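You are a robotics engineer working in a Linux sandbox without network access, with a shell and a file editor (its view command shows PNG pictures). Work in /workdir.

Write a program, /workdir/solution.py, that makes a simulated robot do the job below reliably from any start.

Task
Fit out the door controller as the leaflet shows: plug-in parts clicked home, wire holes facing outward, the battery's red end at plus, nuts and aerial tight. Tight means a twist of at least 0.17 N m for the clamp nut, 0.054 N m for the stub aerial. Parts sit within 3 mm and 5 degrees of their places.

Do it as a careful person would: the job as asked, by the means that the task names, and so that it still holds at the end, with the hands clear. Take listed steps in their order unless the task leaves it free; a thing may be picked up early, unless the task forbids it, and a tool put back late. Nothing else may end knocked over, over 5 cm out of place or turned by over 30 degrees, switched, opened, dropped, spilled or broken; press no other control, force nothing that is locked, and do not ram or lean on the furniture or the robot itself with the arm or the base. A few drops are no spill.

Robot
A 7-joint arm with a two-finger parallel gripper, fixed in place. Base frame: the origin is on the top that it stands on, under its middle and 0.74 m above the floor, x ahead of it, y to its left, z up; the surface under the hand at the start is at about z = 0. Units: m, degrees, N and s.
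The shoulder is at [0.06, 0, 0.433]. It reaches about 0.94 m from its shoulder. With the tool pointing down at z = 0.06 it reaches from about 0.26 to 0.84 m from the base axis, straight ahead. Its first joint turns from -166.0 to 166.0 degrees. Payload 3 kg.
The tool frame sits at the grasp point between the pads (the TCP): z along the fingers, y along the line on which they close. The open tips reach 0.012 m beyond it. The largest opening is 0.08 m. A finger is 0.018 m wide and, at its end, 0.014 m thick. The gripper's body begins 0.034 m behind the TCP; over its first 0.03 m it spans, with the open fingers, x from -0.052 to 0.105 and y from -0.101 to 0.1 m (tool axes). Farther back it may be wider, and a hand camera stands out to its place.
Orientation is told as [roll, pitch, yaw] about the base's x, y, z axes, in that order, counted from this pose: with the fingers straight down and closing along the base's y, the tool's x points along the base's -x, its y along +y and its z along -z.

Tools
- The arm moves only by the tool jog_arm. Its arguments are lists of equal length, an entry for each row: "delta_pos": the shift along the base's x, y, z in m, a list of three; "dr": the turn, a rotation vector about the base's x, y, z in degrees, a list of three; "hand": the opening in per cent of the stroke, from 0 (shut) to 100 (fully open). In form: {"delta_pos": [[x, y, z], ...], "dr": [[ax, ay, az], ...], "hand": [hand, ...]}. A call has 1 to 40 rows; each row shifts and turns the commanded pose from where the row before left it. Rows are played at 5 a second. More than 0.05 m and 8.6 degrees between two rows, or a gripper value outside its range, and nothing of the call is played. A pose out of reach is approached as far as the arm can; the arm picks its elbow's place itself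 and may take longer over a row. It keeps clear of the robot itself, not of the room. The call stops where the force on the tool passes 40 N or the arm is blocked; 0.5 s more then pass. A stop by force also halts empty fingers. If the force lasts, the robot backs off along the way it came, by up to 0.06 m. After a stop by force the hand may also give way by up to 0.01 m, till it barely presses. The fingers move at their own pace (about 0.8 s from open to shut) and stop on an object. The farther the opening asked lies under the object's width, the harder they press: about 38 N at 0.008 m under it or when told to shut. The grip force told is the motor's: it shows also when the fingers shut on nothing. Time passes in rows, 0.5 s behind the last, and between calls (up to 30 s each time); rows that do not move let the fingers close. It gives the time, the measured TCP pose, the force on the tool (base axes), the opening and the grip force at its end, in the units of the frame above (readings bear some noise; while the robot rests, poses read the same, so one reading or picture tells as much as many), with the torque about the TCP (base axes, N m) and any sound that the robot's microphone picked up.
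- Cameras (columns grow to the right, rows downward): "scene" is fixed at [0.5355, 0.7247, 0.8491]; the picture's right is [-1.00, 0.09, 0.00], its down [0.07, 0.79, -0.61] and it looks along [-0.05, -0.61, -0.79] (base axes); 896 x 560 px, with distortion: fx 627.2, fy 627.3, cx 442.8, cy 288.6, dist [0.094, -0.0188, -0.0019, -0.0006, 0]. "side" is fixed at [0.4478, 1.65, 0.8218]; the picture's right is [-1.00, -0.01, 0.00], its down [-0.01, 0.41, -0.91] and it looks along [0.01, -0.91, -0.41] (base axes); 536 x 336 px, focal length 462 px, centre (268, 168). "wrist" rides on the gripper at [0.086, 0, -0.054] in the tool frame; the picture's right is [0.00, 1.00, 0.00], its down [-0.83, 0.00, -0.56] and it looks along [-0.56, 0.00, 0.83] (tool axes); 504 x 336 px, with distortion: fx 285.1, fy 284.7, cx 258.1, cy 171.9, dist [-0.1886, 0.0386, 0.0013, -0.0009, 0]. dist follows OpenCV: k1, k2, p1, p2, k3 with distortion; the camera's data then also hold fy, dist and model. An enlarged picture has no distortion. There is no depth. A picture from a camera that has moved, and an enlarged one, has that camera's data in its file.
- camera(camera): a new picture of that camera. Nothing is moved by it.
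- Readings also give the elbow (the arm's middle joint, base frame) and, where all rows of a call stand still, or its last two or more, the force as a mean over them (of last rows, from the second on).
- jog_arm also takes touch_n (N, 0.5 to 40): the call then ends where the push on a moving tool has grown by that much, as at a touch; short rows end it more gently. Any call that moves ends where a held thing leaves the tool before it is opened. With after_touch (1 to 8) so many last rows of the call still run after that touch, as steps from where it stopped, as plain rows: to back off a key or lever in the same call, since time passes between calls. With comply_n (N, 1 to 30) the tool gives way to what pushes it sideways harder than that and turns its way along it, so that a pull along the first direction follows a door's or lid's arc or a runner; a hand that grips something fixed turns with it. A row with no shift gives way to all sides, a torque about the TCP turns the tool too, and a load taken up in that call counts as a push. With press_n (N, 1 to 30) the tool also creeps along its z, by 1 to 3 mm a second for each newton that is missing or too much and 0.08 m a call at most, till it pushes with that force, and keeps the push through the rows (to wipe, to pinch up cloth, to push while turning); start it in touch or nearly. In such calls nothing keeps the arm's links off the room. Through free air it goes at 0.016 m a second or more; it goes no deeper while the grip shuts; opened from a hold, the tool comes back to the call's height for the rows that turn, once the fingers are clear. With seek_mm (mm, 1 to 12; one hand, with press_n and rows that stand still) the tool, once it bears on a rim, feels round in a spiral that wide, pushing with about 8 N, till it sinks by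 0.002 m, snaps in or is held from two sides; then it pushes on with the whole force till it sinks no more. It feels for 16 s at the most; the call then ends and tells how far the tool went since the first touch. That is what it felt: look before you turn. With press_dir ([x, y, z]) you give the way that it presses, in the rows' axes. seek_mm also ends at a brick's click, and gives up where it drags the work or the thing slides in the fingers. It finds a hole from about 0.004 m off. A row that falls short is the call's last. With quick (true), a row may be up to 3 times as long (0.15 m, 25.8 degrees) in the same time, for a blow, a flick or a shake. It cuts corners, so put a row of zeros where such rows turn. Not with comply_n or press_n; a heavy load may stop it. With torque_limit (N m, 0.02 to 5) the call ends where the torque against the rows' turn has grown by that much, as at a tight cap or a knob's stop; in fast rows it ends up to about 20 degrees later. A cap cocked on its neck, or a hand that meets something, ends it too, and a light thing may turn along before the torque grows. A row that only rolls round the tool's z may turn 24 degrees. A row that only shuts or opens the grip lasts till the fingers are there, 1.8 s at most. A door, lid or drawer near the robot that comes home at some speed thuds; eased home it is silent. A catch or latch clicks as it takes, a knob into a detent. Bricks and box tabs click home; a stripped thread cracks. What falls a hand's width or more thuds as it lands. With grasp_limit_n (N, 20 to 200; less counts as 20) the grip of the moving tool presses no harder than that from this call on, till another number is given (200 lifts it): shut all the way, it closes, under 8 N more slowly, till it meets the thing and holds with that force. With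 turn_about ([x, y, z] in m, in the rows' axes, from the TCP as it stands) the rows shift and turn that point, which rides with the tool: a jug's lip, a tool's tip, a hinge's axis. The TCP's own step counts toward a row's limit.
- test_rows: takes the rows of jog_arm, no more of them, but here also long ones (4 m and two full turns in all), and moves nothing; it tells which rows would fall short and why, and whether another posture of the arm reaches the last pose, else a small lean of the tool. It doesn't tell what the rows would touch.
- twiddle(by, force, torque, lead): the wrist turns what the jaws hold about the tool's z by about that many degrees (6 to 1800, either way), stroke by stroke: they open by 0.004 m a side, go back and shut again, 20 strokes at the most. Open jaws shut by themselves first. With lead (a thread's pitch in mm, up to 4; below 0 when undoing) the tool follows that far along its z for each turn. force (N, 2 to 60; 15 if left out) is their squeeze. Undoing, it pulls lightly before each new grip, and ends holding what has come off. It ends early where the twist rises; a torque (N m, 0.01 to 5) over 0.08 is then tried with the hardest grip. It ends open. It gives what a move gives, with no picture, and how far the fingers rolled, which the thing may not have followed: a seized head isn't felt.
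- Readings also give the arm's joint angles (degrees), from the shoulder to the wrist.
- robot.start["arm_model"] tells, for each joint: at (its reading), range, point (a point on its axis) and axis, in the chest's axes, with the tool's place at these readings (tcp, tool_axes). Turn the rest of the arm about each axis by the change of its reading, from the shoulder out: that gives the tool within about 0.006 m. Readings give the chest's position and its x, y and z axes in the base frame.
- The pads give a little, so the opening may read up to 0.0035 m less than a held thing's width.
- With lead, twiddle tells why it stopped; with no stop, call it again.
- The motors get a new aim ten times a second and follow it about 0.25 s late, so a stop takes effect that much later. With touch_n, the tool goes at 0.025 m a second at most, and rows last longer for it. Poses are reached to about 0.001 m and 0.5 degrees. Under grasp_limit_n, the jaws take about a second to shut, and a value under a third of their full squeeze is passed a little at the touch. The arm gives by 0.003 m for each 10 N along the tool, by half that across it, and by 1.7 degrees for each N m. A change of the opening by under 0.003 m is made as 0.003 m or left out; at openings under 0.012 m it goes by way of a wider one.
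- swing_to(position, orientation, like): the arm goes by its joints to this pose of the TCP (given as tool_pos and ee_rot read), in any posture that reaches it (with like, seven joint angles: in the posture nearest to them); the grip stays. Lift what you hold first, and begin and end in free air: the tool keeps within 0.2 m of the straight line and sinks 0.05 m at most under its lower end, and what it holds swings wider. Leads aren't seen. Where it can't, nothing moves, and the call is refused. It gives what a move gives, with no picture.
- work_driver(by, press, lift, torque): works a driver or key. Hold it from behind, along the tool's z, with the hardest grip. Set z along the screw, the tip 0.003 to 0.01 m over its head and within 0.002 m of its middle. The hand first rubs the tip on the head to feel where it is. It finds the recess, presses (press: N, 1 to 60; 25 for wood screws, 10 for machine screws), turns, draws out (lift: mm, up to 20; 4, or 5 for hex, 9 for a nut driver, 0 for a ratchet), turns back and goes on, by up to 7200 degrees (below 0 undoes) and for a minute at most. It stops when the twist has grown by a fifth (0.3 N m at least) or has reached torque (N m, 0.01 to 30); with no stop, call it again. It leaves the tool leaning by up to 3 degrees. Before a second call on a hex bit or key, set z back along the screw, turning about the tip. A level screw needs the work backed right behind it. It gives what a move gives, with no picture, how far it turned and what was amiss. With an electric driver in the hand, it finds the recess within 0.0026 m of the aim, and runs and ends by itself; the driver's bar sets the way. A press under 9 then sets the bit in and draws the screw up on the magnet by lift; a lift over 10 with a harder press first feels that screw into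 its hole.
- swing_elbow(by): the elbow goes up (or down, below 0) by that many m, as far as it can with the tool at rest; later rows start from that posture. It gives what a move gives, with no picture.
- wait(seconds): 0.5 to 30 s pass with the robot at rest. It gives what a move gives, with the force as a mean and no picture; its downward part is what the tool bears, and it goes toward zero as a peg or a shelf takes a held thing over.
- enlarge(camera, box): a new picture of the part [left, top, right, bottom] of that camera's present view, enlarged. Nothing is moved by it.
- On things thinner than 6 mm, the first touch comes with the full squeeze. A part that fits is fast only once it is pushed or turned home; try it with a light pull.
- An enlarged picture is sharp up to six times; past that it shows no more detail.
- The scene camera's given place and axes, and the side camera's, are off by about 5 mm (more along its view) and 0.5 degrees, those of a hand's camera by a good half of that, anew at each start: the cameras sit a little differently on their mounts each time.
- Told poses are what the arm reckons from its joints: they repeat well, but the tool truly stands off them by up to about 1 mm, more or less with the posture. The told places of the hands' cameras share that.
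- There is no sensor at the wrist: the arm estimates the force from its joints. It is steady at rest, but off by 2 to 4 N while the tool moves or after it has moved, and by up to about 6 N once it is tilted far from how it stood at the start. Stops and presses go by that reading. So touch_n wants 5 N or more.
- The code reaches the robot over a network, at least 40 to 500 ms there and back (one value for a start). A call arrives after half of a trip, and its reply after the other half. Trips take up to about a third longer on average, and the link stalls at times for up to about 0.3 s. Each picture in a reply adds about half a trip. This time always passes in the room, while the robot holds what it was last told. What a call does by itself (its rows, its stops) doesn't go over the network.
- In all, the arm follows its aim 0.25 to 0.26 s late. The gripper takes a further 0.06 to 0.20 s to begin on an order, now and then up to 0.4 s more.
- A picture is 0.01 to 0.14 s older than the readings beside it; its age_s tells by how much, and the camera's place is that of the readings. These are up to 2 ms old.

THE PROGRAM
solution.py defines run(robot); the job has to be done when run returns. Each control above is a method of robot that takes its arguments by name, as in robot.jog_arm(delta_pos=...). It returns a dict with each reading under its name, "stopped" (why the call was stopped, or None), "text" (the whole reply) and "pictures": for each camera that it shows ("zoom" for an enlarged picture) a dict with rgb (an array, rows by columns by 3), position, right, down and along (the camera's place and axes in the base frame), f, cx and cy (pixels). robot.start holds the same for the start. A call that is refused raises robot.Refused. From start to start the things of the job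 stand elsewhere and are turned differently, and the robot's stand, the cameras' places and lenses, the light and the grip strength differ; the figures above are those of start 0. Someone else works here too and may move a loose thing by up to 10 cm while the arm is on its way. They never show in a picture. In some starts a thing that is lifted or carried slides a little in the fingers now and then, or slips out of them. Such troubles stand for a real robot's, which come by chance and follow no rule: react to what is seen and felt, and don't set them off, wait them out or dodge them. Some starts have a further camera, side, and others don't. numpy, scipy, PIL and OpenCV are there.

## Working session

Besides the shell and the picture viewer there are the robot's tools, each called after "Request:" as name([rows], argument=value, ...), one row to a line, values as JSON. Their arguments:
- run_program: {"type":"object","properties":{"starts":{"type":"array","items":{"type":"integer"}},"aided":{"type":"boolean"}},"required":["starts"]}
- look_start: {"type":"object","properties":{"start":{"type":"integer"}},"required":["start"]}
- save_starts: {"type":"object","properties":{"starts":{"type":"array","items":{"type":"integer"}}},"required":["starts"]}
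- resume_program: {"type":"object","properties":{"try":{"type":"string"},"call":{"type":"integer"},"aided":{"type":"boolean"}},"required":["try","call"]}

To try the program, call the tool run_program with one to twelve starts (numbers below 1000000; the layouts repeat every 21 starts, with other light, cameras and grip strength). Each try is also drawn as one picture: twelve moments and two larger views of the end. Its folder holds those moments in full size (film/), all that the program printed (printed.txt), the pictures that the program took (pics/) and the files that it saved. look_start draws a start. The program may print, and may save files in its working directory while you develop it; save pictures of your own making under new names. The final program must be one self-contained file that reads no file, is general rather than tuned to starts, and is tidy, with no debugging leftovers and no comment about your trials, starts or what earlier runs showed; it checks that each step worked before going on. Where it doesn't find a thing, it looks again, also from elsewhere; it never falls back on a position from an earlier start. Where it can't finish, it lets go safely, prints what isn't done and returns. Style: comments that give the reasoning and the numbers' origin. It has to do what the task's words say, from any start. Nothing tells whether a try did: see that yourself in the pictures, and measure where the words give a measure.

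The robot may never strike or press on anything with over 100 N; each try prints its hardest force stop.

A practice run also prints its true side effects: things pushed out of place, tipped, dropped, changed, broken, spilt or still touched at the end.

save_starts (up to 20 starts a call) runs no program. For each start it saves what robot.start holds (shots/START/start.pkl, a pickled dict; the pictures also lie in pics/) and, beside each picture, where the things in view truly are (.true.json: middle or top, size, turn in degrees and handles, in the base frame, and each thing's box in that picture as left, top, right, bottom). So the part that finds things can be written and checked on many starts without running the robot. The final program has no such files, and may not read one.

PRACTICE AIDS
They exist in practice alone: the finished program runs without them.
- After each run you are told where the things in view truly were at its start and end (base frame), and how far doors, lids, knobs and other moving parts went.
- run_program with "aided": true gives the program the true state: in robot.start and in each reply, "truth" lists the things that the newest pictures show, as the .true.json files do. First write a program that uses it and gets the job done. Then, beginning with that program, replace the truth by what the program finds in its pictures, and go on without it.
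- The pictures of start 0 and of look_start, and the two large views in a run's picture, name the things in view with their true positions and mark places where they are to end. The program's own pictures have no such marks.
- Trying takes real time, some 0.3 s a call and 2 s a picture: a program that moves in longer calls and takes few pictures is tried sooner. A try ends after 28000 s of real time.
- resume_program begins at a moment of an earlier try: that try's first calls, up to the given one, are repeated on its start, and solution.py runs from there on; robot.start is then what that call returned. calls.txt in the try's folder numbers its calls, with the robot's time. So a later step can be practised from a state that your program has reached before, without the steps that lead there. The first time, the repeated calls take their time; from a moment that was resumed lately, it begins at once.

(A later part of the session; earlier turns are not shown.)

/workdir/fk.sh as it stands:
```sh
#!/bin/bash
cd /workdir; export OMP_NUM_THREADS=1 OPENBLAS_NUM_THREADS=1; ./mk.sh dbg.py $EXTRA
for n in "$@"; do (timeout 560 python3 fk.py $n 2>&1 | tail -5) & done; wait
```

```bash
cd /workdir; cat src/a_geometry.py src/b_models.py
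```

```text
import collections
import functools
import itertools

import cv2
import numpy as np
from scipy import ndimage
from scipy.sparse.csgraph import dijkstra
from scipy.spatial import ConvexHull, cKDTree
from scipy.spatial.transform import Rotation

MM = 0.001
X, Y, Z = np.eye(3)


# ---------------------------------------------------------------- poses (4 x 4, metres)

def turn(axis, degrees):
    return Rotation.from_rotvec(np.radians(degrees) * np.asarray(axis, float)).as_matrix()


def pose(p=(0, 0, 0), R=None):
    T = np.eye(4)
    T[:3, 3] = p
    if R is not None:
        T[:3, :3] = R
    return T


def inv(T):
    return pose(-T[:3, :3].T @ T[:3, 3], T[:3, :3].T)


def apply(T, points):
    return np.asarray(points) @ T[:3, :3].T + T[:3, 3]


def place(T, points):
    """The same points under each of an array of poses."""
    return points @ np.swapaxes(T[..., :3, :3], -1, -2) + T[..., None, :3, 3]


def shifted(T, d):
    T = T.copy()
    T[..., :3, 3] += d
    return T


def nudged(T, step):
    """T shifted by step[:3] and turned about its own origin by the rotation vector step[3:]."""
    return pose(T[:3, 3] + step[:3], Rotation.from_rotvec(step[3:]).as_matrix() @ T[:3, :3])


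def difference(A, B):
    """The step that nudges B into A."""
    return np.r_[A[:3, 3] - B[:3, 3], Rotation.from_matrix(A[:3, :3] @ B[:3, :3].T).as_rotvec()]


def apart(A, B):
    """Distance (m) and angle (degrees) between two poses."""
    d = difference(A, B)
    return np.linalg.norm(d[:3]), np.degrees(np.linalg.norm(d[3:]))


def unit(v):
    return v / np.maximum(np.linalg.norm(v, axis=-1, keepdims=True), 1e-12)


# ---------------------------------------------------------------- shapes made of convex pieces

# Each paint's red, green and blue as the camera shows them from above, relative to the kit board's.
COLOURS = {'board': (1, 1, 1), 'mat': (0.53, 0.71, 0.63), 'pcb': (0.3, 0.55, 0.36), 'dark': (0.42, 0.43, 0.47),
           'black': (0.29, 0.29, 0.3), 'steel': (0.82, 0.85, 0.88), 'tin': (1.08, 1.1, 1.17), 'white': (1.2, 1.2, 1.23),
           'grey': (0.76, 0.78, 0.84), 'red': (0.97, 0.33, 0.35), 'purple': (0.57, 0.4, 0.8), 'blue': (0.37, 0.56, 1.05),
           'navy': (0.28, 0.36, 0.65), 'green': (0.42, 0.88, 0.54), 'orange': (1.19, 0.63, 0.34), 'yellow': (1.2, 1.0, 0.3),
           'brass': (0.93, 0.73, 0.25)}
PAINTS = list(COLOURS)
CORNERS = np.array(list(itertools.product((-1.0, 1.0), repeat=3)))


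class Piece:
    """A convex solid of one paint, given by its corners in mm."""

    def __init__(self, corners, paint):
        self.paint = paint
        hull = ConvexHull(corners)
        _, first, face = np.unique(hull.equations.round(5) + 0.0, axis=0, return_index=True, return_inverse=True)
        face = face.ravel()
        self.corners = np.asarray(corners)[hull.vertices] * MM
        self.planes = hull.equations[first] * [1, 1, 1, MM]
        self.low, self.high = self.corners.min(0), self.corners.max(0)
        pairs = [(i, k, j) for i, near in enumerate(hull.neighbors) for k, j in enumerate(near) if face[i] < face[j]]
        self.edges = np.array([hull.points[np.delete(hull.simplices[i], k)] for i, k, _ in pairs]) * MM
        self.sides = np.array([self.planes[[face[i], face[j]], :3] for i, _, j in pairs])
        self.triangles, self.normals = hull.points[hull.simplices] * MM, hull.equations[:, :3]

    def depth(self, points):
        """How far points lie inside (negative outside)."""
        return -(points @ self.planes[:, :3].T + self.planes[:, 3]).max(-1)

    def rim(self, spacing):
        """Points along all edges and across all faces, at most `spacing` apart."""
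        points = [self.corners]
        for a, b, c in self.triangles:
            n = int(np.ceil(2 * max(np.linalg.norm([b - a, c - a, c - b], axis=1)) / spacing))
            u, v = np.triu_indices(n + 1)
            points.append(a + np.outer(u / n, b - a) + np.outer(1 - v / n, c - a))
        points = np.vstack(points)
        _, first = np.unique(np.round(points / (0.9 * spacing)), axis=0, return_index=True)
        return np.unique(np.vstack([self.corners, points[first]]), axis=0)


def box(x, y, size_x, size_y, z0, z1, paint, bevel=0.0):
    half = np.array([size_x, size_y, z1 - z0]) / 2
    corners = [CORNERS * (half - bevel * (1 - axis)) for axis in np.eye(3)] if bevel else [CORNERS * half]
    return Piece(np.vstack(corners) + [x, y, (z0 + z1) / 2], paint)


def lathe(x, y, profile, paint, sides=20):
    """A round piece from (radius, height) pairs."""
    a = np.arange(sides) * 2 * np.pi / sides
    rings = [np.c_[x + r * np.cos(a), y + r * np.sin(a), np.full(sides, z)] for r, z in profile]
    return Piece(np.vstack(rings), paint)


class Shape:
    """Pieces with their edges cut into short strokes that a picture's edges can be matched to."""

    def __init__(self, pieces, stroke=2.0 * MM):
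        self.pieces = pieces
        self.corners = np.vstack([p.corners for p in pieces])
        self.low, self.high = self.corners.min(0), self.corners.max(0)
        self.middle, self.size = (self.low + self.high) / 2, self.high - self.low
        self.radius = np.linalg.norm(self.corners - self.middle, axis=1).max()
        self.centres = np.array([(p.low + p.high) / 2 for p in pieces])
        self.radii = np.array([np.linalg.norm(p.high - p.low) / 2 for p in pieces])
        edges = np.vstack([p.edges for p in pieces])
        length = np.linalg.norm(edges[:, 1] - edges[:, 0], axis=1)
        count = np.where(length < 0.5 * MM, 0, np.ceil(length / stroke)).astype(int)
        edge = np.repeat(np.arange(len(edges)), count)
        share = (np.concatenate([np.arange(n) for n in count]) + 0.5) / count[edge]
        span = edges[edge, 1] - edges[edge, 0]
        self.points = edges[edge, 0] + share[:, None] * span
        self.strokes = span / count[edge, None]
        self.sides = np.vstack([p.sides for p in pieces])[edge]
        # Between the facets of a round piece there is no edge to see, except on its outline.
        self.sharp = (self.sides[:, 0] * self.sides[:, 1]).sum(1) < 0.85

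    def skin(self):
        """About 500 evenly spread points of the outer surface: places, normals, paints and the area of each."""
        rng = np.random.default_rng(0)
        triangles, normals = np.vstack([p.triangles for p in self.pieces]), np.vstack([p.normals for p in self.pieces])
        owner = np.concatenate([np.full(len(p.normals), k) for k, p in enumerate(self.pieces)])
        area = np.linalg.norm(np.cross(triangles[:, 1] - triangles[:, 0], triangles[:, 2] - triangles[:, 0]), axis=1) / 2
        i = np.searchsorted(np.cumsum(area), (np.arange(700) + 0.5) / 700 * area.sum())
        points = np.einsum('nk,nkc->nc', rng.dirichlet([1, 1, 1], len(i)), triangles[i])
        outer = np.all([p.depth(points + 0.02 * MM * normals[i]) < 0 for p in self.pieces], 0)
        paints = np.array([PAINTS.index(p.paint) for p in self.pieces])[owner[i]]
        return points[outer], normals[i][outer], paints[outer], area.sum() / 700

    def hides(self, points, eye):
        """Which points have one of the pieces between them and the eye."""
        out = np.zeros(len(points), bool)
        ray, far = unit(eye - points), np.linalg.norm(eye - points, axis=1, keepdims=True)
        # Only rays that pass through the ball round a piece need the exact test.
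        along = self.centres @ ray.T - (points * ray).sum(1)
        squared = (self.centres ** 2).sum(1)[:, None] - 2 * self.centres @ points.T + (points ** 2).sum(1)
        close = squared - np.maximum(along, 0) ** 2 < self.radii[:, None] ** 2
        for k in np.flatnonzero(close.any(1)):
            i, planes = np.flatnonzero(close[k] & ~out), self.pieces[k].planes
            rate = ray[i] @ planes[:, :3].T + 1e-12
            t = -(points[i] @ planes[:, :3].T + planes[:, 3] + 0.03 * MM) / rate
            out[i] = np.where(rate < 0, t, 0).max(1).clip(0) < np.minimum(np.where(rate > 0, t, 9), far[i]).min(1)
        return out

    def unhidden(self, points, i, T, view, blockers):
        """Those of the indices i whose points, on this shape at T, the view shows."""
        i = i[view.shows(apply(T, points[i]))]
        for shape, U in ((self, T), *blockers, *view.blockers):
            i = i[~shape.hides(apply(inv(U) @ T, points[i]), apply(inv(U), view.eye))]
        return i

    def visible(self, T, view, blockers=()):
        """Indices of the strokes in sight."""
        facing = np.einsum('nkc,nc->nk', self.sides, unit(apply(inv(T), view.eye) - self.points)) > 0.02
        return self.unhidden(self.points, np.flatnonzero((facing[:, 0] != facing[:, 1]) | (facing[:, 0] & self.sharp)), T, view, blockers)


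def pocket(x, y, inner_x, inner_y, wall, z0, z1, lead, paint):
    """Four walls round a hollow, their inner top edges cut back by `lead` to guide a part in."""
    section = [(0, z0), (wall, z0), (wall, z1), (lead, z1), (0, z1 - lead)]
    walls = []
    for s in (-1, 1):
        walls.append([(x + e * (inner_x / 2 + wall), y + s * (inner_y / 2 + d), z) for e in (-1, 1) for d, z in section])
        walls.append([(x + s * (inner_x / 2 + d), y + e * inner_y / 2, z) for e in (-1, 1) for d, z in section])
    return [Piece(np.array(w, float), paint) for w in walls]


# ---------------------------------------------------------------- what the things look like
#
# All sizes are in mm, measured from enlarged pictures. A part's origin is the middle of its underside, z up.
# The board's frame has its origin on the table under the middle of the chassis, x along the board towards the
# battery tray and y towards the leaflet; "outward" for the wire holes is -y, and the tray's plus label is at +y.

BOARD_TOP, PLATE_TOP, PCB_TOP, BATTERY_TOP = 8.0, 12.0, 19.6, 52.0
HALF_TURN, FLIP = pose(R=turn(Z, 180)), pose(np.array([0, 0, 10]) * MM, turn(X, 180))


class Kind:
    """One sort of part: its shape, how it can be held and how it is fixed.

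    grips lists the axes that the jaws may close along, each with the block that they take (size x, size y, from z,
    to z); on a round part that is a narrow strip, since a pad touches it along a line.
    same lists the turns that leave the part as it was; rests lists the directions that can point up when it lies still.
    """

    def __init__(self, name, pieces, paint, fixing, grips, same, rests):
        self.name, self.shape, self.paint, self.fixing = name, Shape(pieces), paint, fixing
        self.grips, self.same, self.rests = grips, same, rests
        self.pale = np.ptp(COLOURS[paint]) < 0.1


def both_ways(*block):
    return [(X, block), (Y, block)]


def plug(paint, ways):
    pieces = [box(0, 0, 7.5 * ways, 16, 8.4, 24.4, paint, 1), box(0, 0, 7.5 * ways, 9, 0, 8.4, paint, 1)]
    for x in 7.5 * (np.arange(ways) - (ways - 1) / 2):
        pieces += [box(x, -8, 5.7, 0.4, 11.3, 19.5, 'black'), lathe(x, 2.1, [(2.1, 24.4), (2.1, 25.05)], 'tin', 12)]
    return Kind(f'{paint} plug', pieces, paint, 'click', both_ways(7.5 * ways, 16, 8.4, 24.4), [pose()], (Z, Y, -Y, X, -X, -Z))


def fuse(paint):
    pieces = [box(0, 0, 19, 6.1, 8, 21, paint, 1)] + [box(x, 0, 4.6, 1.4, 0, 8, 'tin', 0.3) for x in (-4.65, 4.65)]
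    return Kind(f'{paint} fuse', pieces, paint, 'click', both_ways(19, 6.1, 8, 21), TWO_WAYS, (Z, Y, X, -Z))


TWO_WAYS = [pose(), HALF_TURN]
ALL_ROUND = [pose(R=turn(Z, a)) for a in range(0, 360, 15)]
RED_FUSE, PURPLE_FUSE = fuse('red'), fuse('purple')
GREY_PLUG, BLUE_PLUG, GREEN_PLUG, ORANGE_PLUG = plug('grey', 5), plug('blue', 3), plug('green', 4), plug('orange', 2)
RELAY = Kind('relay', [box(0, 0, 28, 21, 0, 8, 'black', 1), box(0, 0, 28, 21, 8, 32, 'yellow', 1)],
             'yellow', 'click', both_ways(28, 21, 8, 32), TWO_WAYS, (Z, Y, X, -Z))
RADIO = Kind('radio module',
             [box(0, 0, 34, 12, 0, 8, 'black', 1), box(0, 0, 40, 26, 8, 9.6, 'red', 0.3), box(0, 0, 38, 25, 9.6, 18.7, 'tin', 1)],
             'tin', 'click', both_ways(40, 26, 8, 18.7), TWO_WAYS, (Z, -Z, Y, X))
CARD = Kind('speech card',
            [box(0, 0, 44, 1.6, 0, 31.6, 'navy', 0.55)] + [box(x, 0, 16.2, 5.2, 12.4, 26.8, 'black', 0.7) for x in (-10.4, 10.4)],
            'navy', 'click', [(Y, (37, 5.2, 12.4, 26.8)), (X, (44, 1.6, 15, 30))], TWO_WAYS, (Z, Y))
BATTERY = Kind('battery',
               [box(0, 0, 43, 97, 0, 46, 'dark', 1), box(0, 0, 43, 97, 46, BATTERY_TOP, 'black', 1),
                box(0, 36, 34, 20, 52, 52.2, 'red'), box(0, -36, 34, 20, 52, 52.2, 'grey')]
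               + [box(0, y, 6, 10, 52, 55, 'tin', 0.5) for y in (-36, 36)],
               'black', 'lay', [(axis, (43, 97, 0, BATTERY_TOP)) for axis in (X, Z)], [pose()], (Z, X, -X, Y, -Y, -Z))
CLAMP = Kind('battery clamp',
             [box(0, 0, 90, 20, 0, 10, 'white')] + [lathe(x, 0, [(3.75, -0.05), (3.75, 10.05)], 'black', 16) for x in (-35, 35)],
             'white', 'lay', [(Y, (90, 20, 0, 10))], TWO_WAYS + [FLIP, FLIP @ HALF_TURN], (Z, Y))
NUT = Kind('clamp nut', [lathe(0, 0, [(11.6, 5), (11.6, 15.5)], 'brass', 24), lathe(0, 0, [(7, 0), (7, 5)], 'brass', 24),
                         lathe(0, 0, [(3.2, -0.05), (3.2, 0)], 'black', 16)],
           'brass', 'screw', [(X, (23.2, 6, 5, 15.5))], ALL_ROUND, (Z, Y, -Z))
AERIAL = Kind('stub aerial',
              [lathe(0, 0, [(7, 0), (7, 10)], 'brass', 24), lathe(0, 0, [(7, 10), (7, 30), (4.6, 37)], 'black', 24),
               lathe(0, 0, [(4.6, 37), (4.6, 61.4), (3, 65)], 'black', 24)],
              'black', 'screw', [(X, (9.2, 6, 37, 62))], ALL_ROUND, (Z, Y))

# The leaflet's steps in their order: the part, where its origin ends up, and how far above that it first meets its seat.
STEPS = [(RED_FUSE, (18, -8, PCB_TOP), 7.7), (PURPLE_FUSE, (-20, -8, PCB_TOP), 7.7),
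         (GREY_PLUG, (13.25, -56, PCB_TOP), 7.8), (BLUE_PLUG, (-35.75, -56, PCB_TOP), 7.8),
         (GREEN_PLUG, (-81, -56, PCB_TOP), 7.8), (ORANGE_PLUG, (-122.5, -56, PCB_TOP), 7.8),
         (RELAY, (-114, -8, PCB_TOP), 6.6), (RELAY, (-68, -8, PCB_TOP), 6.6),
         (RADIO, (-43, 50, PCB_TOP), 7.8), (CARD, (-105, 50, PCB_TOP), 7.7),
         (BATTERY, (90, 0, PLATE_TOP), 14.0), (CLAMP, (90, 0, PLATE_TOP + BATTERY_TOP), 20.0),
         (NUT, (55, 0, 74.0), 10.0), (NUT, (125, 0, 74.0), 10.0), (AERIAL, (17, 52, 25.7), 7.3)]


def chassis_pieces():
    pieces = [box(0, 0, 280, 160, BOARD_TOP, PLATE_TOP, 'steel'), box(-48, 0, 176, 146, 18, PCB_TOP, 'pcb')]
    pieces += [box(0, y, 280, 2, PLATE_TOP, 18, 'steel') for y in (-79, 79)]
    # The print on the circuit board: chips with their white outlines, fixing holes, and the fuses' colour marks.
    for x, y, side in ((-90, 22, 13), (-30, 19, 9), (-55, -34, 7), (0, -32, 7)):
        pieces += [box(x, y, side + 2.3, side + 2.3, PCB_TOP, 19.65, 'white'), box(x, y, side, side, PCB_TOP, 19.7, 'black')]
    for x, y in itertools.product((-132, 36), (-69, 69)):
        pieces += [lathe(x, y, [(r, PCB_TOP), (r, z)], paint, 16) for r, z, paint in ((2.8, 19.65, 'brass'), (1.75, 19.7, 'black'))]
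    pieces += [box(x, -17, 16.2, 4.2, PCB_TOP, 19.65, paint) for x, paint in ((-20, 'purple'), (18, 'red'))]
    pieces += [box(90, y, 30, 16, PLATE_TOP, 12.3, paint) for y, paint in ((64, 'red'), (-64, 'black'))]
    # Each socket is 0.3 mm wider on every side than what goes into it.
    for x, y, size_x, size_y, wall, top, paint in (
            (-122.5, -56, 15.6, 9.6, 2.2, 27.4, 'orange'), (-81, -56, 30.6, 9.6, 2.2, 27.4, 'green'),
            (-35.75, -56, 23.1, 9.6, 2.2, 27.4, 'blue'), (13.25, -56, 38.1, 9.6, 2.2, 27.4, 'grey'),
            (-114, -8, 28.6, 21.6, 2.2, 26.2, 'black'), (-68, -8, 28.6, 21.6, 2.2, 26.2, 'black'),
            (-20, -8, 15.1, 2.3, 3.1, 27.3, 'black'), (18, -8, 15.1, 2.3, 3.1, 27.3, 'black'),
            (-105, 50, 44.6, 2.2, 3.2, 27.3, 'white'), (-43, 50, 34.6, 12.6, 2.2, 27.4, 'black')):
        pieces += pocket(x, y, size_x, size_y, wall, PCB_TOP, top, 1.0, paint)
    pieces += pocket(90, 0, 44.4, 98.4, 3, PLATE_TOP, 26, 2.0, 'black')
    pieces += [lathe(x, 0, [(3, PLATE_TOP), (3, 82.5), (1.7, 84)], 'steel') for x in (55, 125)]
    return pieces + [lathe(17, 52, [(5.6, PCB_TOP), (5.6, 25.7)], 'brass', 6), lathe(17, 52, [(2.9, 25.7), (2.9, 31.5), (1.7, 33)], 'brass')]


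# The nests on the kit board: what belongs in each, its place, its inner size and the height of its rim.
NESTS = [(RELAY, -345, 95, 29.2, 22.2, 13.3), (RELAY, -270, 95, 29.2, 22.2, 13.3), (BLUE_PLUG, -345, 5, 23.7, 10.2, 13.3),
         (ORANGE_PLUG, -260, 5, 16.2, 10.2, 13.3), (GREEN_PLUG, -345, -55, 31.2, 10.2, 13.3),
         (GREY_PLUG, -260, -55, 38.7, 10.2, 13.3), (RADIO, 200, 100, 35.2, 13.2, 13.3), (PURPLE_FUSE, -195, 5, 15.0, 2.2, 15.3),
         (RED_FUSE, -195, -55, 15.0, 2.2, 15.3), (CARD, -190, 95, 44.6, 2.2, 15.3)]


def board_pieces():
    """The kit board with its label, its empty nests and the stops at the chassis' corners."""
    pieces = [box(0, 20, 800, 270, 0, BOARD_TOP, 'board'), box(-347, -103.5, 96, 14, BOARD_TOP, 8.05, 'dark')]
    for _, x, y, size_x, size_y, top in NESTS:
        pieces += pocket(x, y, size_x, size_y, 3.2, BOARD_TOP, top, 0.3, 'dark')
    for sx, sy in itertools.product((-1, 1), repeat=2):
        pieces += [box(sx * 145, sy * 74, 8, 30, BOARD_TOP, 18, 'dark', 1), box(sx * 134, sy * 85, 30, 8, BOARD_TOP, 18, 'dark', 1)]
    return pieces


CHASSIS = Shape(chassis_pieces(), 3 * MM)
BOARD = Shape(board_pieces(), 3 * MM)
# A sheet that leans back on its foot; the origin is the middle of its lower edge.
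LEAFLET = Shape([Piece(np.array([(x, y, z) for x in (-210, 210) for y, z in ((0, 0), (150, 265), (193, 0))], float), 'board')], 6 * MM)
# The slab that carries the arm, and the post on it (base frame).
PEDESTAL = Shape([box(-26, 43, 347, 348, 70, 102, 'black'), lathe(-145, 160, [(45, 102), (45, 1200)], 'black', 8)], 20 * MM)

# The hand in the tool's frame. Camera axes are columns: right, down, along.
CAMERA = pose((0.086, 0, -0.054), np.array([[0, 1, 0], [-0.8264, 0, -0.5631], [-0.5631, 0, 0.8264]]).T)
HAND = Shape([Piece(np.array([(sx * x, sy * 102, z) for x, z in ((17, -34), (22, -64), (32, -100), (32, -126))
                              for sx in (-1, 1) for sy in (-1, 1)], float), 'white'),
              box(-41, 0, 22, 32, -80, -44, 'black'),
              Piece(11.8 * CORNERS @ CAMERA[:3, :3].T + [91.3, 0, -64.3], 'black'),
              Piece(np.vstack([5 * CORNERS + [85, 0, -68], 5 * CORNERS + [25, 0, -100]]), 'black')], 20 * MM)
# The finger on the +y side, its pad at y = 0.
FINGER = Shape([Piece(np.array([(s * x, y, z) for s in (-1, 1) for x, y, z in (
    (9, 0, 12), (9, 14, 12), (9, 0, -7), (10.5, 27, -26), (10.5, 27, -36), (10.5, 8, -36))], float), 'black')], 20 * MM)
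HAND_SKIN = np.vstack([piece.rim(spacing * MM) for piece, spacing in zip(HAND.pieces, (14, 9, 9, 9))])
HAND_OUTLINE = np.vstack([HAND.pieces[0].rim(0.09), HAND.pieces[1].corners[::2], HAND.pieces[2].corners])
FINGER_SKIN = FINGER.pieces[0].rim(4 * MM)


def fingers(opening, points):
    """Points of one finger, set on both fingers at this opening."""
    points = points + Y * opening / 2
    return np.vstack([points, points * [1, -1, 1]])
```

```bash
cd /workdir; cat src/d_kinematics.py src/e_room.py
```

```text
# ---------------------------------------------------------------- the arm's joints

# Link lengths of the arm (a Franka Panda), as the joint axes in robot.start["arm_model"] give them.
UPPER_ARM, FOREARM, ELBOW_OFFSET, WRIST_OFFSET, WRIST_TO_TCP = 0.316, 0.384, 0.0825, 0.088, 0.207
BALL = 0.06
DOWN = np.diag([-1.0, 1.0, -1.0])


def spin(axis, degrees):
    """Rotation matrices about a coordinate axis (0, 1, 2) for an array of angles."""
    c, s = np.cos(np.radians(degrees)), np.sin(np.radians(degrees))
    R = np.zeros(np.shape(degrees) + (3, 3))
    i, j = (axis + 1) % 3, (axis + 2) % 3
    R[..., axis, axis], R[..., i, i], R[..., j, j], R[..., j, i], R[..., i, j] = 1, c, c, s, -s
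    return R


class Joints:
    """Forward and inverse kinematics for arrays of postures (degrees, as the robot tells them)."""

    def __init__(self, start):
        model = start['arm_model']
        self.low, self.high = np.array(model['range'], float).T
        self.shoulder = np.add(start['chest position'], model['point'][1])

    def chain(self, q):
        """The TCP pose, and the centres of balls that cover the arm from the elbow (first five) to the flange."""
        q = np.moveaxis(np.asarray(q, float), -1, 0)
        upper = spin(2, q[0]) @ spin(1, q[1]) @ spin(2, q[2])
        elbow = self.shoulder + upper @ [ELBOW_OFFSET, 0, UPPER_ARM]
        lower = upper @ spin(1, q[3])
        wrist = elbow + lower @ [-ELBOW_OFFSET, 0, FOREARM]
        fore = lower @ spin(2, q[4])
        last = fore @ spin(1, q[5])
        T = np.zeros(q.shape[1:] + (4, 4))
        T[..., :3, :3] = last @ spin(2, q[6])
        T[..., :3, 3] = wrist + last @ [-WRIST_OFFSET, 0, WRIST_TO_TCP]
        T[..., 3, 3] = 1
        balls = [elbow + lower @ d for d in ([0, 0.05, 0], [0, -0.05, 0], [-ELBOW_OFFSET, 0, 0.09], [-ELBOW_OFFSET, 0, 0.17])]
        balls += [wrist + fore @ d for d in ([0, 0.05, -0.11], [0, 0.07, 0], [0, 0, 0])]
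        balls += [T[..., :3, 3] - d * T[..., :3, 2] for d in (0.235, 0.17)]
        return T, np.stack(balls, -2)

    def leverage(self, q, T):
        """The nudge (6 x 7) that each radian of each joint gives to a pose T which rides on the tool."""
        moved = self.chain(q + 0.01 * np.eye(7))[0] @ inv(self.chain(q)[0]) @ T
        return np.array([difference(U, T) for U in moved]).T / np.radians(0.01)

    def self_gap(self, q, T, balls):
        """How far wrist and hand stay from the robot's own column and shoulder, and the hand from the forearm."""
        hand = place(T, HAND_OUTLINE)
        points = np.concatenate([hand, balls[..., 4:, :]], -2) - self.shoulder
        radius = np.r_[np.zeros(len(HAND_OUTLINE)), np.full(balls.shape[-2] - 4, BALL)]
        # The column is 0.06 m in radius and widens to its foot; the shoulder sticks out 0.13 m to both sides.
        column = np.linalg.norm(points - Z * points[..., 2:].clip(-0.4, 0), axis=-1) - np.interp(points[..., 2], [-0.31, -0.18], [0.085, 0.062])
        axis = spin(2, q[..., 0])[..., None, :, 1]
        centre = axis * (points * axis).sum(-1, keepdims=True).clip(-0.07, 0.07) + Z * points[..., 2:].clip(-0.04, 0)
        shoulder = np.linalg.norm(points - centre, axis=-1) - BALL
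        forearm = np.linalg.norm(hand[..., None, :] - balls[..., None, 2:6, :], axis=-1) - BALL
        return np.minimum((np.minimum(column, shoulder) - radius).min(-1), forearm.min((-1, -2)))

    def legs(self, q0, q1):
        """Postures that cut the even run of the joints from q0 to q1 into pieces which swing_to takes directly."""
        share = np.linspace(0, 1, 17)[:, None]
        p = self.chain(q0 + share * (q1 - q0))[0][:, :3, 3]
        # It allows the tool 0.2 m off the straight line, and 0.05 m under its lower end.
        off_line = np.linalg.norm(p - p[0] - share * (p[-1] - p[0]), axis=1).max()
        if off_line < 0.14 and p[:, 2].min() > min(p[0, 2], p[-1, 2]) - 0.03 and np.abs(q1 - q0).max() < 130:
            return [q1]
        return self.legs(q0, (q0 + q1) / 2) + self.legs((q0 + q1) / 2, q1)

    def strain(self, q):
        """A cost that is low for natural postures, and high near a joint's end or a stretched elbow (27 degrees)."""
        spare = np.minimum(q - np.maximum(self.low, [-999, -999, -999, 27, -999, -999, -999]), self.high - q)
        # An elbow out to the side or far back sweeps through room that the camera has not seen.
        astray = (np.sin(np.radians(q[..., 1])) * np.sin(np.radians(q[..., 2]))) ** 2 + (np.minimum(q[..., 1] + 35, 0) / 45) ** 2
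        return (np.maximum(1 - spare / 18, 0) ** 2 + np.maximum(1 - spare / 5, 0)).sum(-1) + 0.5 * astray + 0.05 * (q[..., 2] / 90) ** 2 + 0.05 * (q[..., 4] / 90) ** 2

    def postures(self, T, step=10.0):
        """For n TCP poses, the postures (n, m, 7) that reach them, the last joint sampled; NaN where none does."""
        q7 = np.arange(self.low[6] + 4, self.high[6], step)
        last = T[:, None, :3, :3] @ spin(2, -q7)
        to_wrist = T[:, None, :3, 3] - last @ [-WRIST_OFFSET, 0, WRIST_TO_TCP] - self.shoulder
        a, b = np.hypot(UPPER_ARM, ELBOW_OFFSET), np.hypot(FOREARM, ELBOW_OFFSET)
        with np.errstate(invalid='ignore', divide='ignore'):
            # The elbow's angle follows from the distance between shoulder and wrist centre.
            q4 = (np.arccos(((to_wrist ** 2).sum(-1) - a * a - b * b) / (2 * a * b))
                  + np.arctan2(ELBOW_OFFSET, UPPER_ARM) + np.arctan2(ELBOW_OFFSET, FOREARM))
            # That same line, in the forearm's axes and in those of the last link, gives joints 5 and 6.
            u = ELBOW_OFFSET * (np.cos(q4) - 1) - UPPER_ARM * np.sin(q4)
            w = ELBOW_OFFSET * np.sin(q4) + UPPER_ARM * np.cos(q4) + FOREARM
            seen = np.einsum('nmij,nmi->nmj', last, to_wrist)
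            q5 = np.arcsin(-seen[..., 1] / u)
            q5 = np.concatenate([q5, np.where(q5 > 0, np.pi, -np.pi) - q5], 1)
            q4, u, w, seen, last = (np.concatenate([v, v], 1) for v in (q4, u, w, seen, last))
            q6 = np.arctan2(u * np.cos(q5), w) - np.arctan2(seen[..., 0], seen[..., 2])
            q4, q5, q6 = np.degrees([q4, q5, (q6 + np.pi / 2) % (2 * np.pi) - np.pi / 2])
            upper = last @ spin(1, -q6) @ spin(2, -q5) @ spin(1, -q4)
            q1, q2, q3 = np.degrees([np.arctan2(upper[..., 1, 2], upper[..., 0, 2]), np.arccos(upper[..., 2, 2]),
                                     np.arctan2(upper[..., 2, 1], -upper[..., 2, 0])])
            q = np.stack([q1, q2, q3, q4, q5, q6, np.broadcast_to(np.tile(q7, 2), q1.shape)], -1)
            # The shoulder reaches the same pose bent the other way.
            other = q * [1, -1, 1, 1, 1, 1, 1] - 180 * np.sign(q) * [1, 0, 1, 0, 0, 0, 0]
            q = np.concatenate([q, other], 1)
            q[~((q > self.low) & (q < self.high)).all(-1)] = np.nan
        return q


# ---------------------------------------------------------------- what is in the hand's way

class Room:
    """The height of everything on the table, on a 1 mm grid round `centre`.

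    A height map has no overhangs, so wherever the hand is free it can also rise straight up.
    """

    CELLS, UNIT = 1400, 0.1 * MM

    def __init__(self, joints, centre, things=(), heights=None, lid=0.0):
        self.joints, self.centre = joints, np.asarray(centre)[:2]
        self.origin = self.centre - self.CELLS * MM / 2
        self.heights = np.zeros((self.CELLS, self.CELLS), np.int16) if heights is None else heights.copy()
        self.spread = {0: self.heights}
        # The lid is the height of whatever may stand anywhere without being known.
        self.lid = lid
        for shape, T in things:
            for piece in shape.pieces:
                self.stamp(piece, T)

    def with_things(self, things, lid=0.0):
        return Room(self.joints, self.centre, things, self.heights, lid)

    def spots(self, every=1):
        """The middles of the cells, at their heights."""
        x, y = np.meshgrid(*(self.origin[:, None] + (np.arange(0, self.CELLS, every) + 0.5) * MM), indexing='ij')
        return np.stack([x, y, self.heights[::every, ::every] * self.UNIT], -1)

    def stamp(self, piece, T):
        corners = (apply(T, piece.corners)[:, :2] - self.origin) / MM
        (i0, j0), (i1, j1) = np.clip([np.floor(corners.min(0)), np.ceil(corners.max(0))], 0, self.CELLS).astype(int)
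        x, y = self.origin[0] + (np.arange(i0, i1)[:, None] + 0.5) * MM, self.origin[1] + (np.arange(j0, j1) + 0.5) * MM
        top, bottom = np.full((i1 - i0, j1 - j0), 2.0), np.full((i1 - i0, j1 - j0), -2.0)
        for a, b, c, d in piece.planes @ inv(T):
            level = -(a * x + b * y + d) / (c if abs(c) > 1e-6 else 1e-6)
            top, bottom = (np.minimum(top, level), bottom) if c > -1e-6 else (top, np.maximum(bottom, level))
        patch = self.heights[i0:i1, j0:j1]
        patch[:] = np.maximum(patch, np.where(top >= bottom, top / self.UNIT, 0))

    def height(self, points, margin=0):
        """The greatest height within `margin` mm of each point."""
        if margin not in self.spread:
            size = 2 * margin + 1
            disc = cv2.getStructuringElement(cv2.MORPH_ELLIPSE if margin < 9 else cv2.MORPH_RECT, (size, size))
            self.spread[margin] = cv2.dilate(self.heights, disc)
        cell = ((points[..., :2] - self.origin) / MM).astype(np.int32).clip(0, self.CELLS - 1)
        return self.spread[margin][cell[..., 0], cell[..., 1]] * self.UNIT

    def gap(self, T, points, margin):
        """For each pose, how far the points carried by it stay above everything within `margin` mm of them."""
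        batches = (place(T[i:i + 200], points) for i in range(0, len(T), 200))
        gaps = [(p[..., 2] - np.maximum(self.height(p, margin), self.lid)).min(-1) for p in batches]
        return np.concatenate(gaps) if gaps else np.zeros(0)

    def arm_gap(self, q):
        """How far the arm stays from the room and from itself."""
        if 'balls' not in self.spread:
            coarse = self.heights.reshape(self.CELLS // 10, 10, -1, 10).max((1, 3)) * self.UNIT
            distance = np.maximum(np.hypot(*np.mgrid[-8:9, -8:9]) * 0.01 - 0.02, 0)
            cap = np.sqrt(np.maximum(BALL ** 2 - distance ** 2, 0))
            self.spread['balls'] = ndimage.grey_dilation(coarse, footprint=distance <= BALL, structure=cap, mode='nearest')
        T, balls = self.joints.chain(q)
        cell = ((balls[..., :2] - self.origin) / 0.01).astype(int).clip(0, self.CELLS // 10 - 1)
        above = (balls[..., 2] - np.maximum(self.spread['balls'][cell[..., 0], cell[..., 1]], self.lid + BALL)).min(-1)
        return np.minimum(above, self.joints.self_gap(q, T, balls))

    def postures(self, T, near, step):
        """Postures for each TCP pose, and their costs (infinite if not free); `near` favours short moves."""
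        q = self.joints.postures(T, step)
        cost = np.nan_to_num(self.joints.strain(q), nan=np.inf)
        if near is not None:
            way = np.abs(q - near)
            cost = cost + np.nan_to_num(way.max(-1) / 250 + way.sum(-1) / 1500)
        # Where there are many poses, only the cheapest dozen of each are worth the test for collisions.
        order = np.argsort(cost, 1)[:, :max(12, 600 // max(len(T), 1))]
        q, cost = np.take_along_axis(q, order[..., None], 1), np.take_along_axis(cost, order, 1)
        real = np.isfinite(cost)
        gap = self.arm_gap(q[real])
        cost[real] += np.where(gap > 0.008, 0.5 * np.maximum(1 - gap / 0.035, 0), np.inf)
        return q, cost

    def reach(self, T, near=None, step=10.0):
        """The best posture for each TCP pose, and its cost."""
        q, cost = self.postures(T, near, step)
        best = cost.argmin(1)
        return q[np.arange(len(T)), best], cost[np.arange(len(T)), best]

    def approach(self, T, height, near):
        """Up to three unlike postures, the best first, at a height over the TCP pose T, from which the arm can sink to it."""
        (low, high), cost = self.postures(np.array([T, shifted(T, Z * height)]), near, 3.0)
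        change = np.nan_to_num(np.abs(high[:, None] - low).max(-1), nan=np.inf)
        total, found = cost[1] + np.where(change < 15 + 250 * height, cost[0] + change / 40, np.inf).min(1), []
        while len(found) < 3 and np.isfinite(total.min()):
            found.append(high[total.argmin()])
            total[np.abs(high - found[-1]).max(1) < 30] = np.inf
        return found

    def way_is_free(self, q0, q1, load):
        """Whether hand, load (points in the tool's frame) and arm stay clear while the joints run evenly from q0 to q1."""
        share = np.linspace(0, 1, int(np.abs(q1 - q0).max() / 1.5) + 3)[:, None]
        q = q0 + share * (q1 - q0)
        T = self.joints.chain(q)[0]
        # The ends may be as tight as they are; away from them the way has to be wide.
        from_end = np.minimum(np.abs(q - q0).max(1), np.abs(q - q1).max(1))
        points, arm = np.vstack([HAND_SKIN, load]), self.arm_gap(q)
        tight, wide = self.gap(T[from_end <= 4], points, 4), self.gap(T[from_end > 4], points, 15)
        return ((tight > min(tight[0] - 0.002, 0.003)).all() and (wide > 0.02).all()
                and (arm > np.minimum(min(arm[0] - 0.002, 0) + 0.001 * from_end, 0.01)).all())

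    def low_route(self, q0, q1, load):
        """Postures from q0 to q1 that keep the load low and over the table, in case it slips out; None if they are not free."""
        legs = int(np.abs(q1 - q0).max() / 30) + 1
        share = np.linspace(0, 1, 8 * legs + 1)[:, None]
        even = q0 + share * (q1 - q0)
        T = self.joints.chain(even)[0]
        # The hand turns as evenly running joints would turn it, but goes straight, only keeping its distance from the robot.
        line = (T[0, :3, 3] + share * (T[-1, :3, 3] - T[0, :3, 3]) - self.joints.shoulder)[:, :2]
        out = np.linalg.norm(line, axis=1)
        T[:, :2, 3] = self.joints.shoulder[:2] + line * np.maximum(min(out[0], out[-1], 0.38) / out, 1)[:, None]
        ends = T[[0, -1], 2, 3]
        T[:, 2, 3] = ndimage.maximum_filter1d(T[:, 2, 3] + 0.032 - self.gap(T, np.vstack([HAND_SKIN, load]), 15), 17)
        found = self.joints.postures(T[::8], 2.0)
        way = found[np.arange(legs + 1), np.nan_to_num(((found - even[::8, None]) ** 2).sum(-1), nan=np.inf).argmin(1)]
        # Straight up at the start, or straight down at the end, only where that is more than a little.
        first, last = T[[0, -1], 2, 3] - ends < 0.012
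        way = np.vstack([q0, way[int(first):legs + 1 - int(last)], q1])
        if np.isfinite(way).all() and all(np.abs(b - a).max() < 75 and self.way_is_free(a, b, load) for a, b in zip(way, way[1:])):
            return way[1:]
        return None

    def route(self, q0, q1, load):
        """The postures to swing through from q0 to q1: straight if that is free, else up, over and down."""
        nodes = [q0, q1]
        ends = self.joints.chain(np.array(nodes))[0]
        for rise in (0.05, 0.13, 0.25):
            for q, T in zip((q0, q1), ends):
                found, cost = self.reach(shifted(T, rise * Z)[None], q, 4.0)
                nodes += [found[0]] if np.isfinite(cost[0]) else []
        # Easy postures with the hand 0.4 m over the table, 0.42 m out, join whatever else cannot be joined.
        bearings = np.degrees(np.arctan2(*(ends[:, 1::-1, 3] - self.joints.shoulder[1::-1]).T))
        nodes += [np.array([bearing, -15, 0, 140, 0, 55, roll]) for bearing, roll in
                  zip(np.linspace(*bearings, 3), np.linspace(q0[6], q1[6], 3))]
        # Postures strewn between the ends and those lead out of tight corners.
        rng = np.random.default_rng(0)
        share = rng.random((40, 7)) / 2 + rng.random((40, 1)) / 2
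        strewn = np.vstack([q + share * (easy - q) for q, easy in ((q0, nodes[-3]), (q1, nodes[-1]))])
        gap = self.gap(self.joints.chain(strewn)[0], np.vstack([HAND_OUTLINE, load]), 15)
        nodes = np.vstack([nodes, strewn[(gap > 0.06) & (self.arm_gap(strewn) > 0.025)][::4]])
        seconds = 1 + np.abs(nodes[:, None] - nodes).max(-1) / 40
        free = {}
        while True:
            time, before = dijkstra(seconds, indices=0, return_predecessors=True)
            if not np.isfinite(time[1]):
                return None
            way = [1]
            while way[0] != 0:
                way.insert(0, before[way[0]])
            for a, b in zip(way, way[1:]):
                if (a, b) not in free:
                    free[a, b] = self.way_is_free(nodes[a], nodes[b], load)
                if not free[a, b]:
                    seconds[a, b] = np.inf
                    break
            else:
                return nodes[way[1:]]

    def in_sight(self, eyes, points, clear=0.03):
        """Which eyes have a free line to which points (the two broadcast), not counting its last `clear` m."""
        way = eyes - points
        along = clear + np.linspace(0, 1, 30) ** 1.7 * (np.linalg.norm(way, axis=-1, keepdims=True) - clear)
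        line = points[..., None, :] + unit(way)[..., None, :] * along[..., None]
        past_robot = np.linalg.norm(line[..., :2] - self.joints.shoulder[:2], axis=-1) > 0.09
        return ((line[..., 2] > self.height(line, 4)) & past_robot).all(-1)
```

```bash
cd /workdir; (./fk.sh 1 12 > tmp/fk_out.txt 2>&1 &) ; cat src/k_plan.py
```

```text
# ---------------------------------------------------------------- choosing grasps

# The pad's face in the tool's x and z: its middle and half its size.
PAD_MIDDLE, PAD_HALF = 3 * MM, 8.75 * MM
# How much wider than the part the jaws stand: to take it, and to let go of it between neighbours.
TAKING, LEAVING = 0.008, 0.004
STEEPEST = 62  # degrees; with more lean the hand would meet the table before the fingers do


class Grasps:
    """All ways to hold a kind of part: TCP poses in its frame, turned in steps of 5 degrees about the closing axis."""

    def __init__(self, kind):
        rows = []
        for group, ((axis, block), sign, angle) in enumerate(itertools.product(kind.grips, (1, -1), range(0, 360, 5))):
            size, centre = np.r_[block[:2], block[3] - block[2]] * MM, Z * np.mean(block[2:]) * MM
            up = X if axis[2] else Z
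            side, along = np.cross(up, axis), turn(axis, angle) @ -up
            R = np.c_[np.cross(sign * axis, along), sign * axis, along]
            extents = abs(size @ side), size @ up
            face = np.array([u * extents[0] * side + v * extents[1] * up for u, v in itertools.product(np.linspace(-0.45, 0.45, 10), repeat=2)])
            # The pads may sit off the face's middle, towards the hand, to keep the finger tips off the ground.
            offsets = []
            for direction, extent in zip((side, up), extents):
                steps = np.arange(0, extent / 2 + 1.4 * PAD_HALF, np.clip(extent / 7, MM, 6 * MM))
                square = abs(along @ direction) < 0.2
                offsets.append(np.outer(np.r_[steps, -steps[1:]] if square else -np.sign(along @ direction) * steps, direction))
            pads = (offsets[0][:, None] + offsets[1]).reshape(-1, 3)
            touched = (np.abs((face - pads[:, None]) @ R[:, ::2]) < PAD_HALF).all(-1)
            area = extents[0] * extents[1] / (170 * MM ** 2)
            share = np.minimum(touched.mean(1) * max(area, 1), 1)
            # A grip far from the middle lets the part's weight, or the push into its seat, turn it between the pads.
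            lever = touched @ face / np.maximum(touched.sum(1), 1)[:, None]
            lever = np.abs(lever @ side) + 0.3 * np.abs(lever @ up)
            palm = (kind.shape.corners @ along).min() - (centre + pads) @ along + PAD_MIDDLE > -0.028
            cost = 0.8 * (1 - share) ** 2 + 25 * lever + 0.3 * max(1 - area, 0)
            for k in np.flatnonzero((share > 0.2) & palm):
                rows.append((pose(centre + pads[k] - PAD_MIDDLE * along, R), size @ axis, group, cost[k]))
        self.T, self.width, self.group, self.cost = (np.array(column) for column in zip(*rows))


grasps = functools.cache(Grasps)


def spread(width, slack):
    """The opening round a part. Under 12 mm the jaws would go by way of a wider one."""
    return max(width + slack, 0.013)


def crowding(room, T, width, opening, shut_room=None):
    """A cost for each TCP pose: zero with plenty of room round hand and fingers, infinite where they would touch."""
    cost = np.full(len(T), np.inf)
    i = np.flatnonzero(room.gap(T, np.vstack([fingers(opening, FINGER.corners), HAND_OUTLINE]), 1) > 0.0007)
    i = i[room.gap(T[i], fingers(opening, FINGER_SKIN), 1) > 0.0007]
    i = i[(shut_room or room).gap(T[i], fingers(width, FINGER_SKIN[FINGER_SKIN[:, 1] < 3 * MM]), 0) > 0.0005]
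    body = room.gap(T[i], HAND_SKIN, 5)
    i, body = i[body > 0.0025], body[body > 0.0025]
    tips = room.gap(T[i], fingers(opening, FINGER_SKIN[FINGER_SKIN[:, 2] > -0.012]), 3)
    cost[i] = 0.3 * np.clip(1 - tips / 0.003, 0, 1) + 0.5 * np.clip(1 - body / 0.012, 0, 1) ** 2
    return cost


def fit(room, ways, T, slack, allowed=True, shut_room=None, reach=True):
    """The cost of each grasp on a part at T (one pose, or one for each grasp)."""
    hands = T @ ways.T
    cost = np.full(len(hands), np.inf, np.float32)
    usable = allowed & (hands[:, 2, 2] < -np.cos(np.radians(STEEPEST))) & (np.abs(hands[:, 2, 1]) < 0.4)
    for width in np.unique(ways.width[usable]):
        i = np.flatnonzero(usable & (ways.width == width))
        cost[i] = crowding(room, hands[i], width, spread(width, slack), shut_room)
    i = np.flatnonzero(np.isfinite(cost))
    if reach and len(i):
        # Grasps of one attitude lie within a few mm of each other, so the arm is tried for the farthest of them.
        i = i[np.argsort(-np.linalg.norm(hands[i, :3, 3] - room.joints.shoulder, axis=1))]
        _, first, member = np.unique(ways.group[i], return_index=True, return_inverse=True)
        cost[i] += room.reach(hands[i[first]])[1][member]
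    return cost


def tipped(kind, ways, T, degrees):
    """For each grasp, the part's pose when it is set down short of T by a tilt that spares the hand as much lean."""
    hands = T @ ways.T
    axes = hands[:, :3, 1] * np.sign(hands[:, 2, :1])
    poses = np.tile(T, (len(hands), 1, 1))
    poses[:, :3, :3] = Rotation.from_rotvec(np.radians(degrees) * axes).as_matrix() @ T[:3, :3]
    poses[:, :3, 3] = apply(T, kind.shape.middle) - poses[:, :3, :3] @ kind.shape.middle
    return grounded(kind.shape, poses, apply(T, kind.shape.corners)[:, 2].min())


class Stage:
    """A way to lay a part down on open ground, and what each grasp costs there to put it and to take it."""

    # A part that is let go up to 10 degrees short of its rest falls into it; the narrowest, a plug's nose, tips at 14.
    TILTS = np.array([0, 5, 10])

    def __init__(self, kind, T, guess=None):
        self.kind, self.T, self.sure = kind, T, False
        if guess:
            self.put, self.take = guess.put, guess.take

    def work_out(self, room, allowed=True, reach=True):
        ways = grasps(self.kind)
        self.take = fit(room, ways, self.T, TAKING, allowed, reach=reach)
        leaning = allowed & ((self.T @ ways.T)[:, 2, 2] > -0.87)
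        puts = [self.take] + [fit(room, ways, tipped(self.kind, ways, self.T, tilt), TAKING, leaning, reach=reach) + 0.003 * tilt ** 2 for tilt in self.TILTS[1:]]
        self.put, self.tilt, self.sure = np.min(puts, 0), self.TILTS[np.argmin(puts, 0)], reach
        if not reach:
            # Until the arm has been tried on it, a stage is taken to cost a little more than a good one does.
            self.put, self.take = self.put + 0.3, self.take + 0.3
        return self


@functools.cache
def open_stages(kind):
    """The part's rests on an empty table. A fuse or card on its blades is no rest."""
    empty = Room(None, (0, 0))
    rests = [up for up in kind.rests if up[2] < 1 or kind not in (RED_FUSE, PURPLE_FUSE, CARD)]
    return [Stage(kind, grounded(kind.shape, pose(-upright(up) @ kind.shape.middle, upright(up)), 0)).work_out(empty, reach=False) for up in rests]


def stages_for(kind, room, board, spots):
    """The ways to lay a part down for a new grasp: at the open spots, and for the card across the wide nests."""
    stages = [Stage(kind, pose(spot, turn(Z, yaw)) @ stage.T, stage) for spot in spots for yaw in range(0, 360, 30) for stage in open_stages(kind)]
    # Flat on the table, the card is too low for pads that lean far enough to stand it up. Its chips, 19.6 mm up, bridge a nest.
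    for (_, x, y, _, width, top), yaw in itertools.product(NESTS if kind is CARD else (), (90, -90)):
        if width > 10:
            T = board @ pose(np.array([x, y, top + 2.6]) * MM, turn(Z, yaw) @ upright(Y)) @ pose(-Z * 19.6 * MM)
            stages.append(Stage(kind, T).work_out(room, reach=False))
    return stages


def variants(kind, T):
    """The poses that describe the same part; for a round one, starting from that with its x level."""
    if kind.same is ALL_ROUND and abs(T[2, 2]) < 0.998:
        T = T @ pose(R=turn(Z, -np.degrees(np.arctan2(T[2, 0], T[2, 1]))))
    return [T @ S for S in kind.same]


def seat_costs(kind, room, seat):
    """The cost of each grasp for the move into the seat, for each of the poses in which the part fits it."""
    ways = grasps(kind)
    lean = np.degrees(np.arccos(np.abs(ways.T[:, 2, 2]).clip(0, 1)))
    if kind.fixing == 'screw':
        # The wrist turns about the tool's own axis, so that has to be the thread's.
        allowed = (lean < 1) & (np.hypot(ways.T[:, 0, 3], ways.T[:, 1, 3]) < 0.1 * MM)
    else:
        allowed = lean < (STEEPEST if kind.fixing == 'click' else 21)
    seats = [seat @ S for S in kind.same]
    return seats, np.array([fit(room, ways, T, LEAVING, allowed) + lean / 70 for T in seats], np.float32)


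# hand is the TCP pose at which the jaws shut, from `opening` to about `width`; grasp is that pose in the part's frame.
# goal is the part's next pose, in its seat if `seats`; it is None where the part is only to be brought into the open.
Move = collections.namedtuple('Move', 'hand width opening grasp goal seats')


def reluctance(hands, shunned):
    """A cost for being like one of the TCP poses that have failed before."""
    return sum((0.7 * (np.abs(hands - hand) < [0.2, 0.2, 0.2, 0.012]).all((1, 2)) for hand in shunned), np.zeros(len(hands)))


def plan(part, room, room_with, seat, stages, shunned, stops_left):
    """The first move of the cheapest way to take a part to its seat, laying it down at most `stops_left` times; or None."""
    kind, ways = part.kind, grasps(part.kind)
    seats, into = seat_costs(kind, room, seat)
    into += [reluctance(T @ ways.T, shunned) for T in seats]
    starts = variants(kind, part.T)
    out = np.array([fit(room_with, ways, T, TAKING, shut_room=room) + reluctance(T @ ways.T, shunned) for T in starts])
    own, seated = (ways.cost + 1).astype(np.float32), into.min(0)
    for _ in range(60):
        put, take = np.array([stage.put for stage in stages]), np.array([stage.take for stage in stages])
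        # held[n][g] is the cost from holding the part by grasp g to its seat with at most n stops, lying[n][k] from stage k.
        held, lying = [seated], []
        for _ in range(stops_left):
            lying.append((take + (own + held[-1])).min(1))
            held.append(np.minimum(seated, (put + lying[-1][:, None]).min(0)))
        total = out + own + held[-1]
        if not np.isfinite(total.min()):
            return None
        start, first = np.unravel_index(total.argmin(), total.shape)
        g, stops = first, []
        for n in reversed(range(stops_left)):
            if held[n + 1][g] >= seated[g]:
                break
            stops.append(stages[(put[:, g] + lying[n]).argmin()])
            g = (stops[-1].take + own + held[n]).argmin()
        doubtful = [stage for stage in stops if not stage.sure]
        if not doubtful:
            goal = tipped(kind, ways, stops[0].T, stops[0].tilt[first])[first] if stops else seats[into[:, first].argmin()]
            width, grasp = ways.width[first], ways.T[first]
            return Move(starts[start] @ grasp, width, spread(width, TAKING), grasp, goal, not stops)
        stage = doubtful[0].work_out(room, np.isfinite(doubtful[0].put))
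        stage.put += reluctance(stage.T @ ways.T, shunned)
    return None


def snatch(part, room, room_with, shunned):
    """A move that only gets a part out of a tight place, the hand turned and tilted in any way that fits in there; or None.

    The pads need not meet its faces squarely: they turn it to themselves, or hold it by two corners.
    """
    shape = part.kind.shape
    points = apply(part.T, np.vstack([piece.rim(max(shape.radius / 9, 1.5 * MM)) for piece in shape.pieces])) - part.middle
    offsets = np.linspace(-1, 1, 9) * max(shape.radius - 0.008, 0.009)
    backs = np.array([-1.5, 0, 1, 2, 3, 4, 5, 6, 7, 8, 9, 10, 12, 14]) * MM + max(points[:, 2].max() - 0.012, 0)
    rows = []
    for yaw, lean, roll in itertools.product(range(0, 360, 10), (0, 15, 30, 45, -15, -30), (0, 10, -10, 20, -20)):
        R = spin(2, yaw) @ spin(1, lean) @ spin(0, roll) @ DOWN
        x, y, z = (points @ R).T
        # The part's extent between the fingers, for each place of the pads and for their last few mm left out.
        beside, beyond = np.abs(x - offsets[:, None]) - PAD_HALF, z + backs[:, None] - PAD_HALF
        sides = []
        for rim, tip in ((-MM, -MM), (1.5 * MM, 2 * MM), (0, 5 * MM)):
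            inside = (beside[:, None] < -rim) & (beyond < -tip)
            sides.append([np.where(inside, s * y, -1).max(-1) for s in (1, -1)])
        width, firm, deep = np.sum(sides, 1).clip(0)
        askew = np.degrees(np.arccos(np.abs(R[:, 1] @ part.T[:3, :3]).max()))
        # Where the part is widest at the pads' very rim, the squeeze tends to drive it out; a long one swings wide as it turns.
        cost = (150 * (width - firm) + 0.5 * (1 - deep / np.maximum(width, MM)) + 20 * (np.abs(offsets)[:, None] + np.abs(backs))
                + askew * shape.radius + abs(lean) / 200 + abs(roll) / 50)
        for i, j in zip(*np.nonzero((firm > 0.7 * width) & (firm > 0.004) & (width < 0.06))):
            middle = (sides[0][0][i, j] - sides[0][1][i, j]) / 2
            rows.append((cost[i, j], width[i, j], *(R @ [offsets[i], middle, -backs[j] - PAD_MIDDLE]), *R.ravel()))
    rows = np.array(sorted(rows)).reshape(-1, 14)
    hands = np.tile(pose(), (len(rows), 1, 1))
    hands[:, :3, 3], hands[:, :3, :3] = part.middle + rows[:, 2:5], rows[:, 5:].reshape(-1, 3, 3)
    own, widths = rows[:, 0] + reluctance(hands, shunned), np.round(rows[:, 1] / 0.002) * 0.002
    best, least = None, np.inf
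    for first in range(0, len(rows), 3000):
        chunk = first + np.flatnonzero(own[first:first + 3000] < least)
        for width, slack in itertools.product(np.unique(widths[chunk]), (0.016, 0.01, 0.006)):
            i = chunk[widths[chunk] == width]
            cost = own[i] + crowding(room_with, hands[i], 0.7 * width, spread(width, slack), room) + 0.15 * (slack < TAKING)
            i, cost = i[cost < least], cost[cost < least]
            if len(i):
                cost += room.reach(hands[i])[1]
                if cost.min() < least:
                    hand, least = hands[i[cost.argmin()]], cost.min()
                    best = Move(hand, width, spread(width, slack), inv(part.T) @ hand, None, False)
    return best
```

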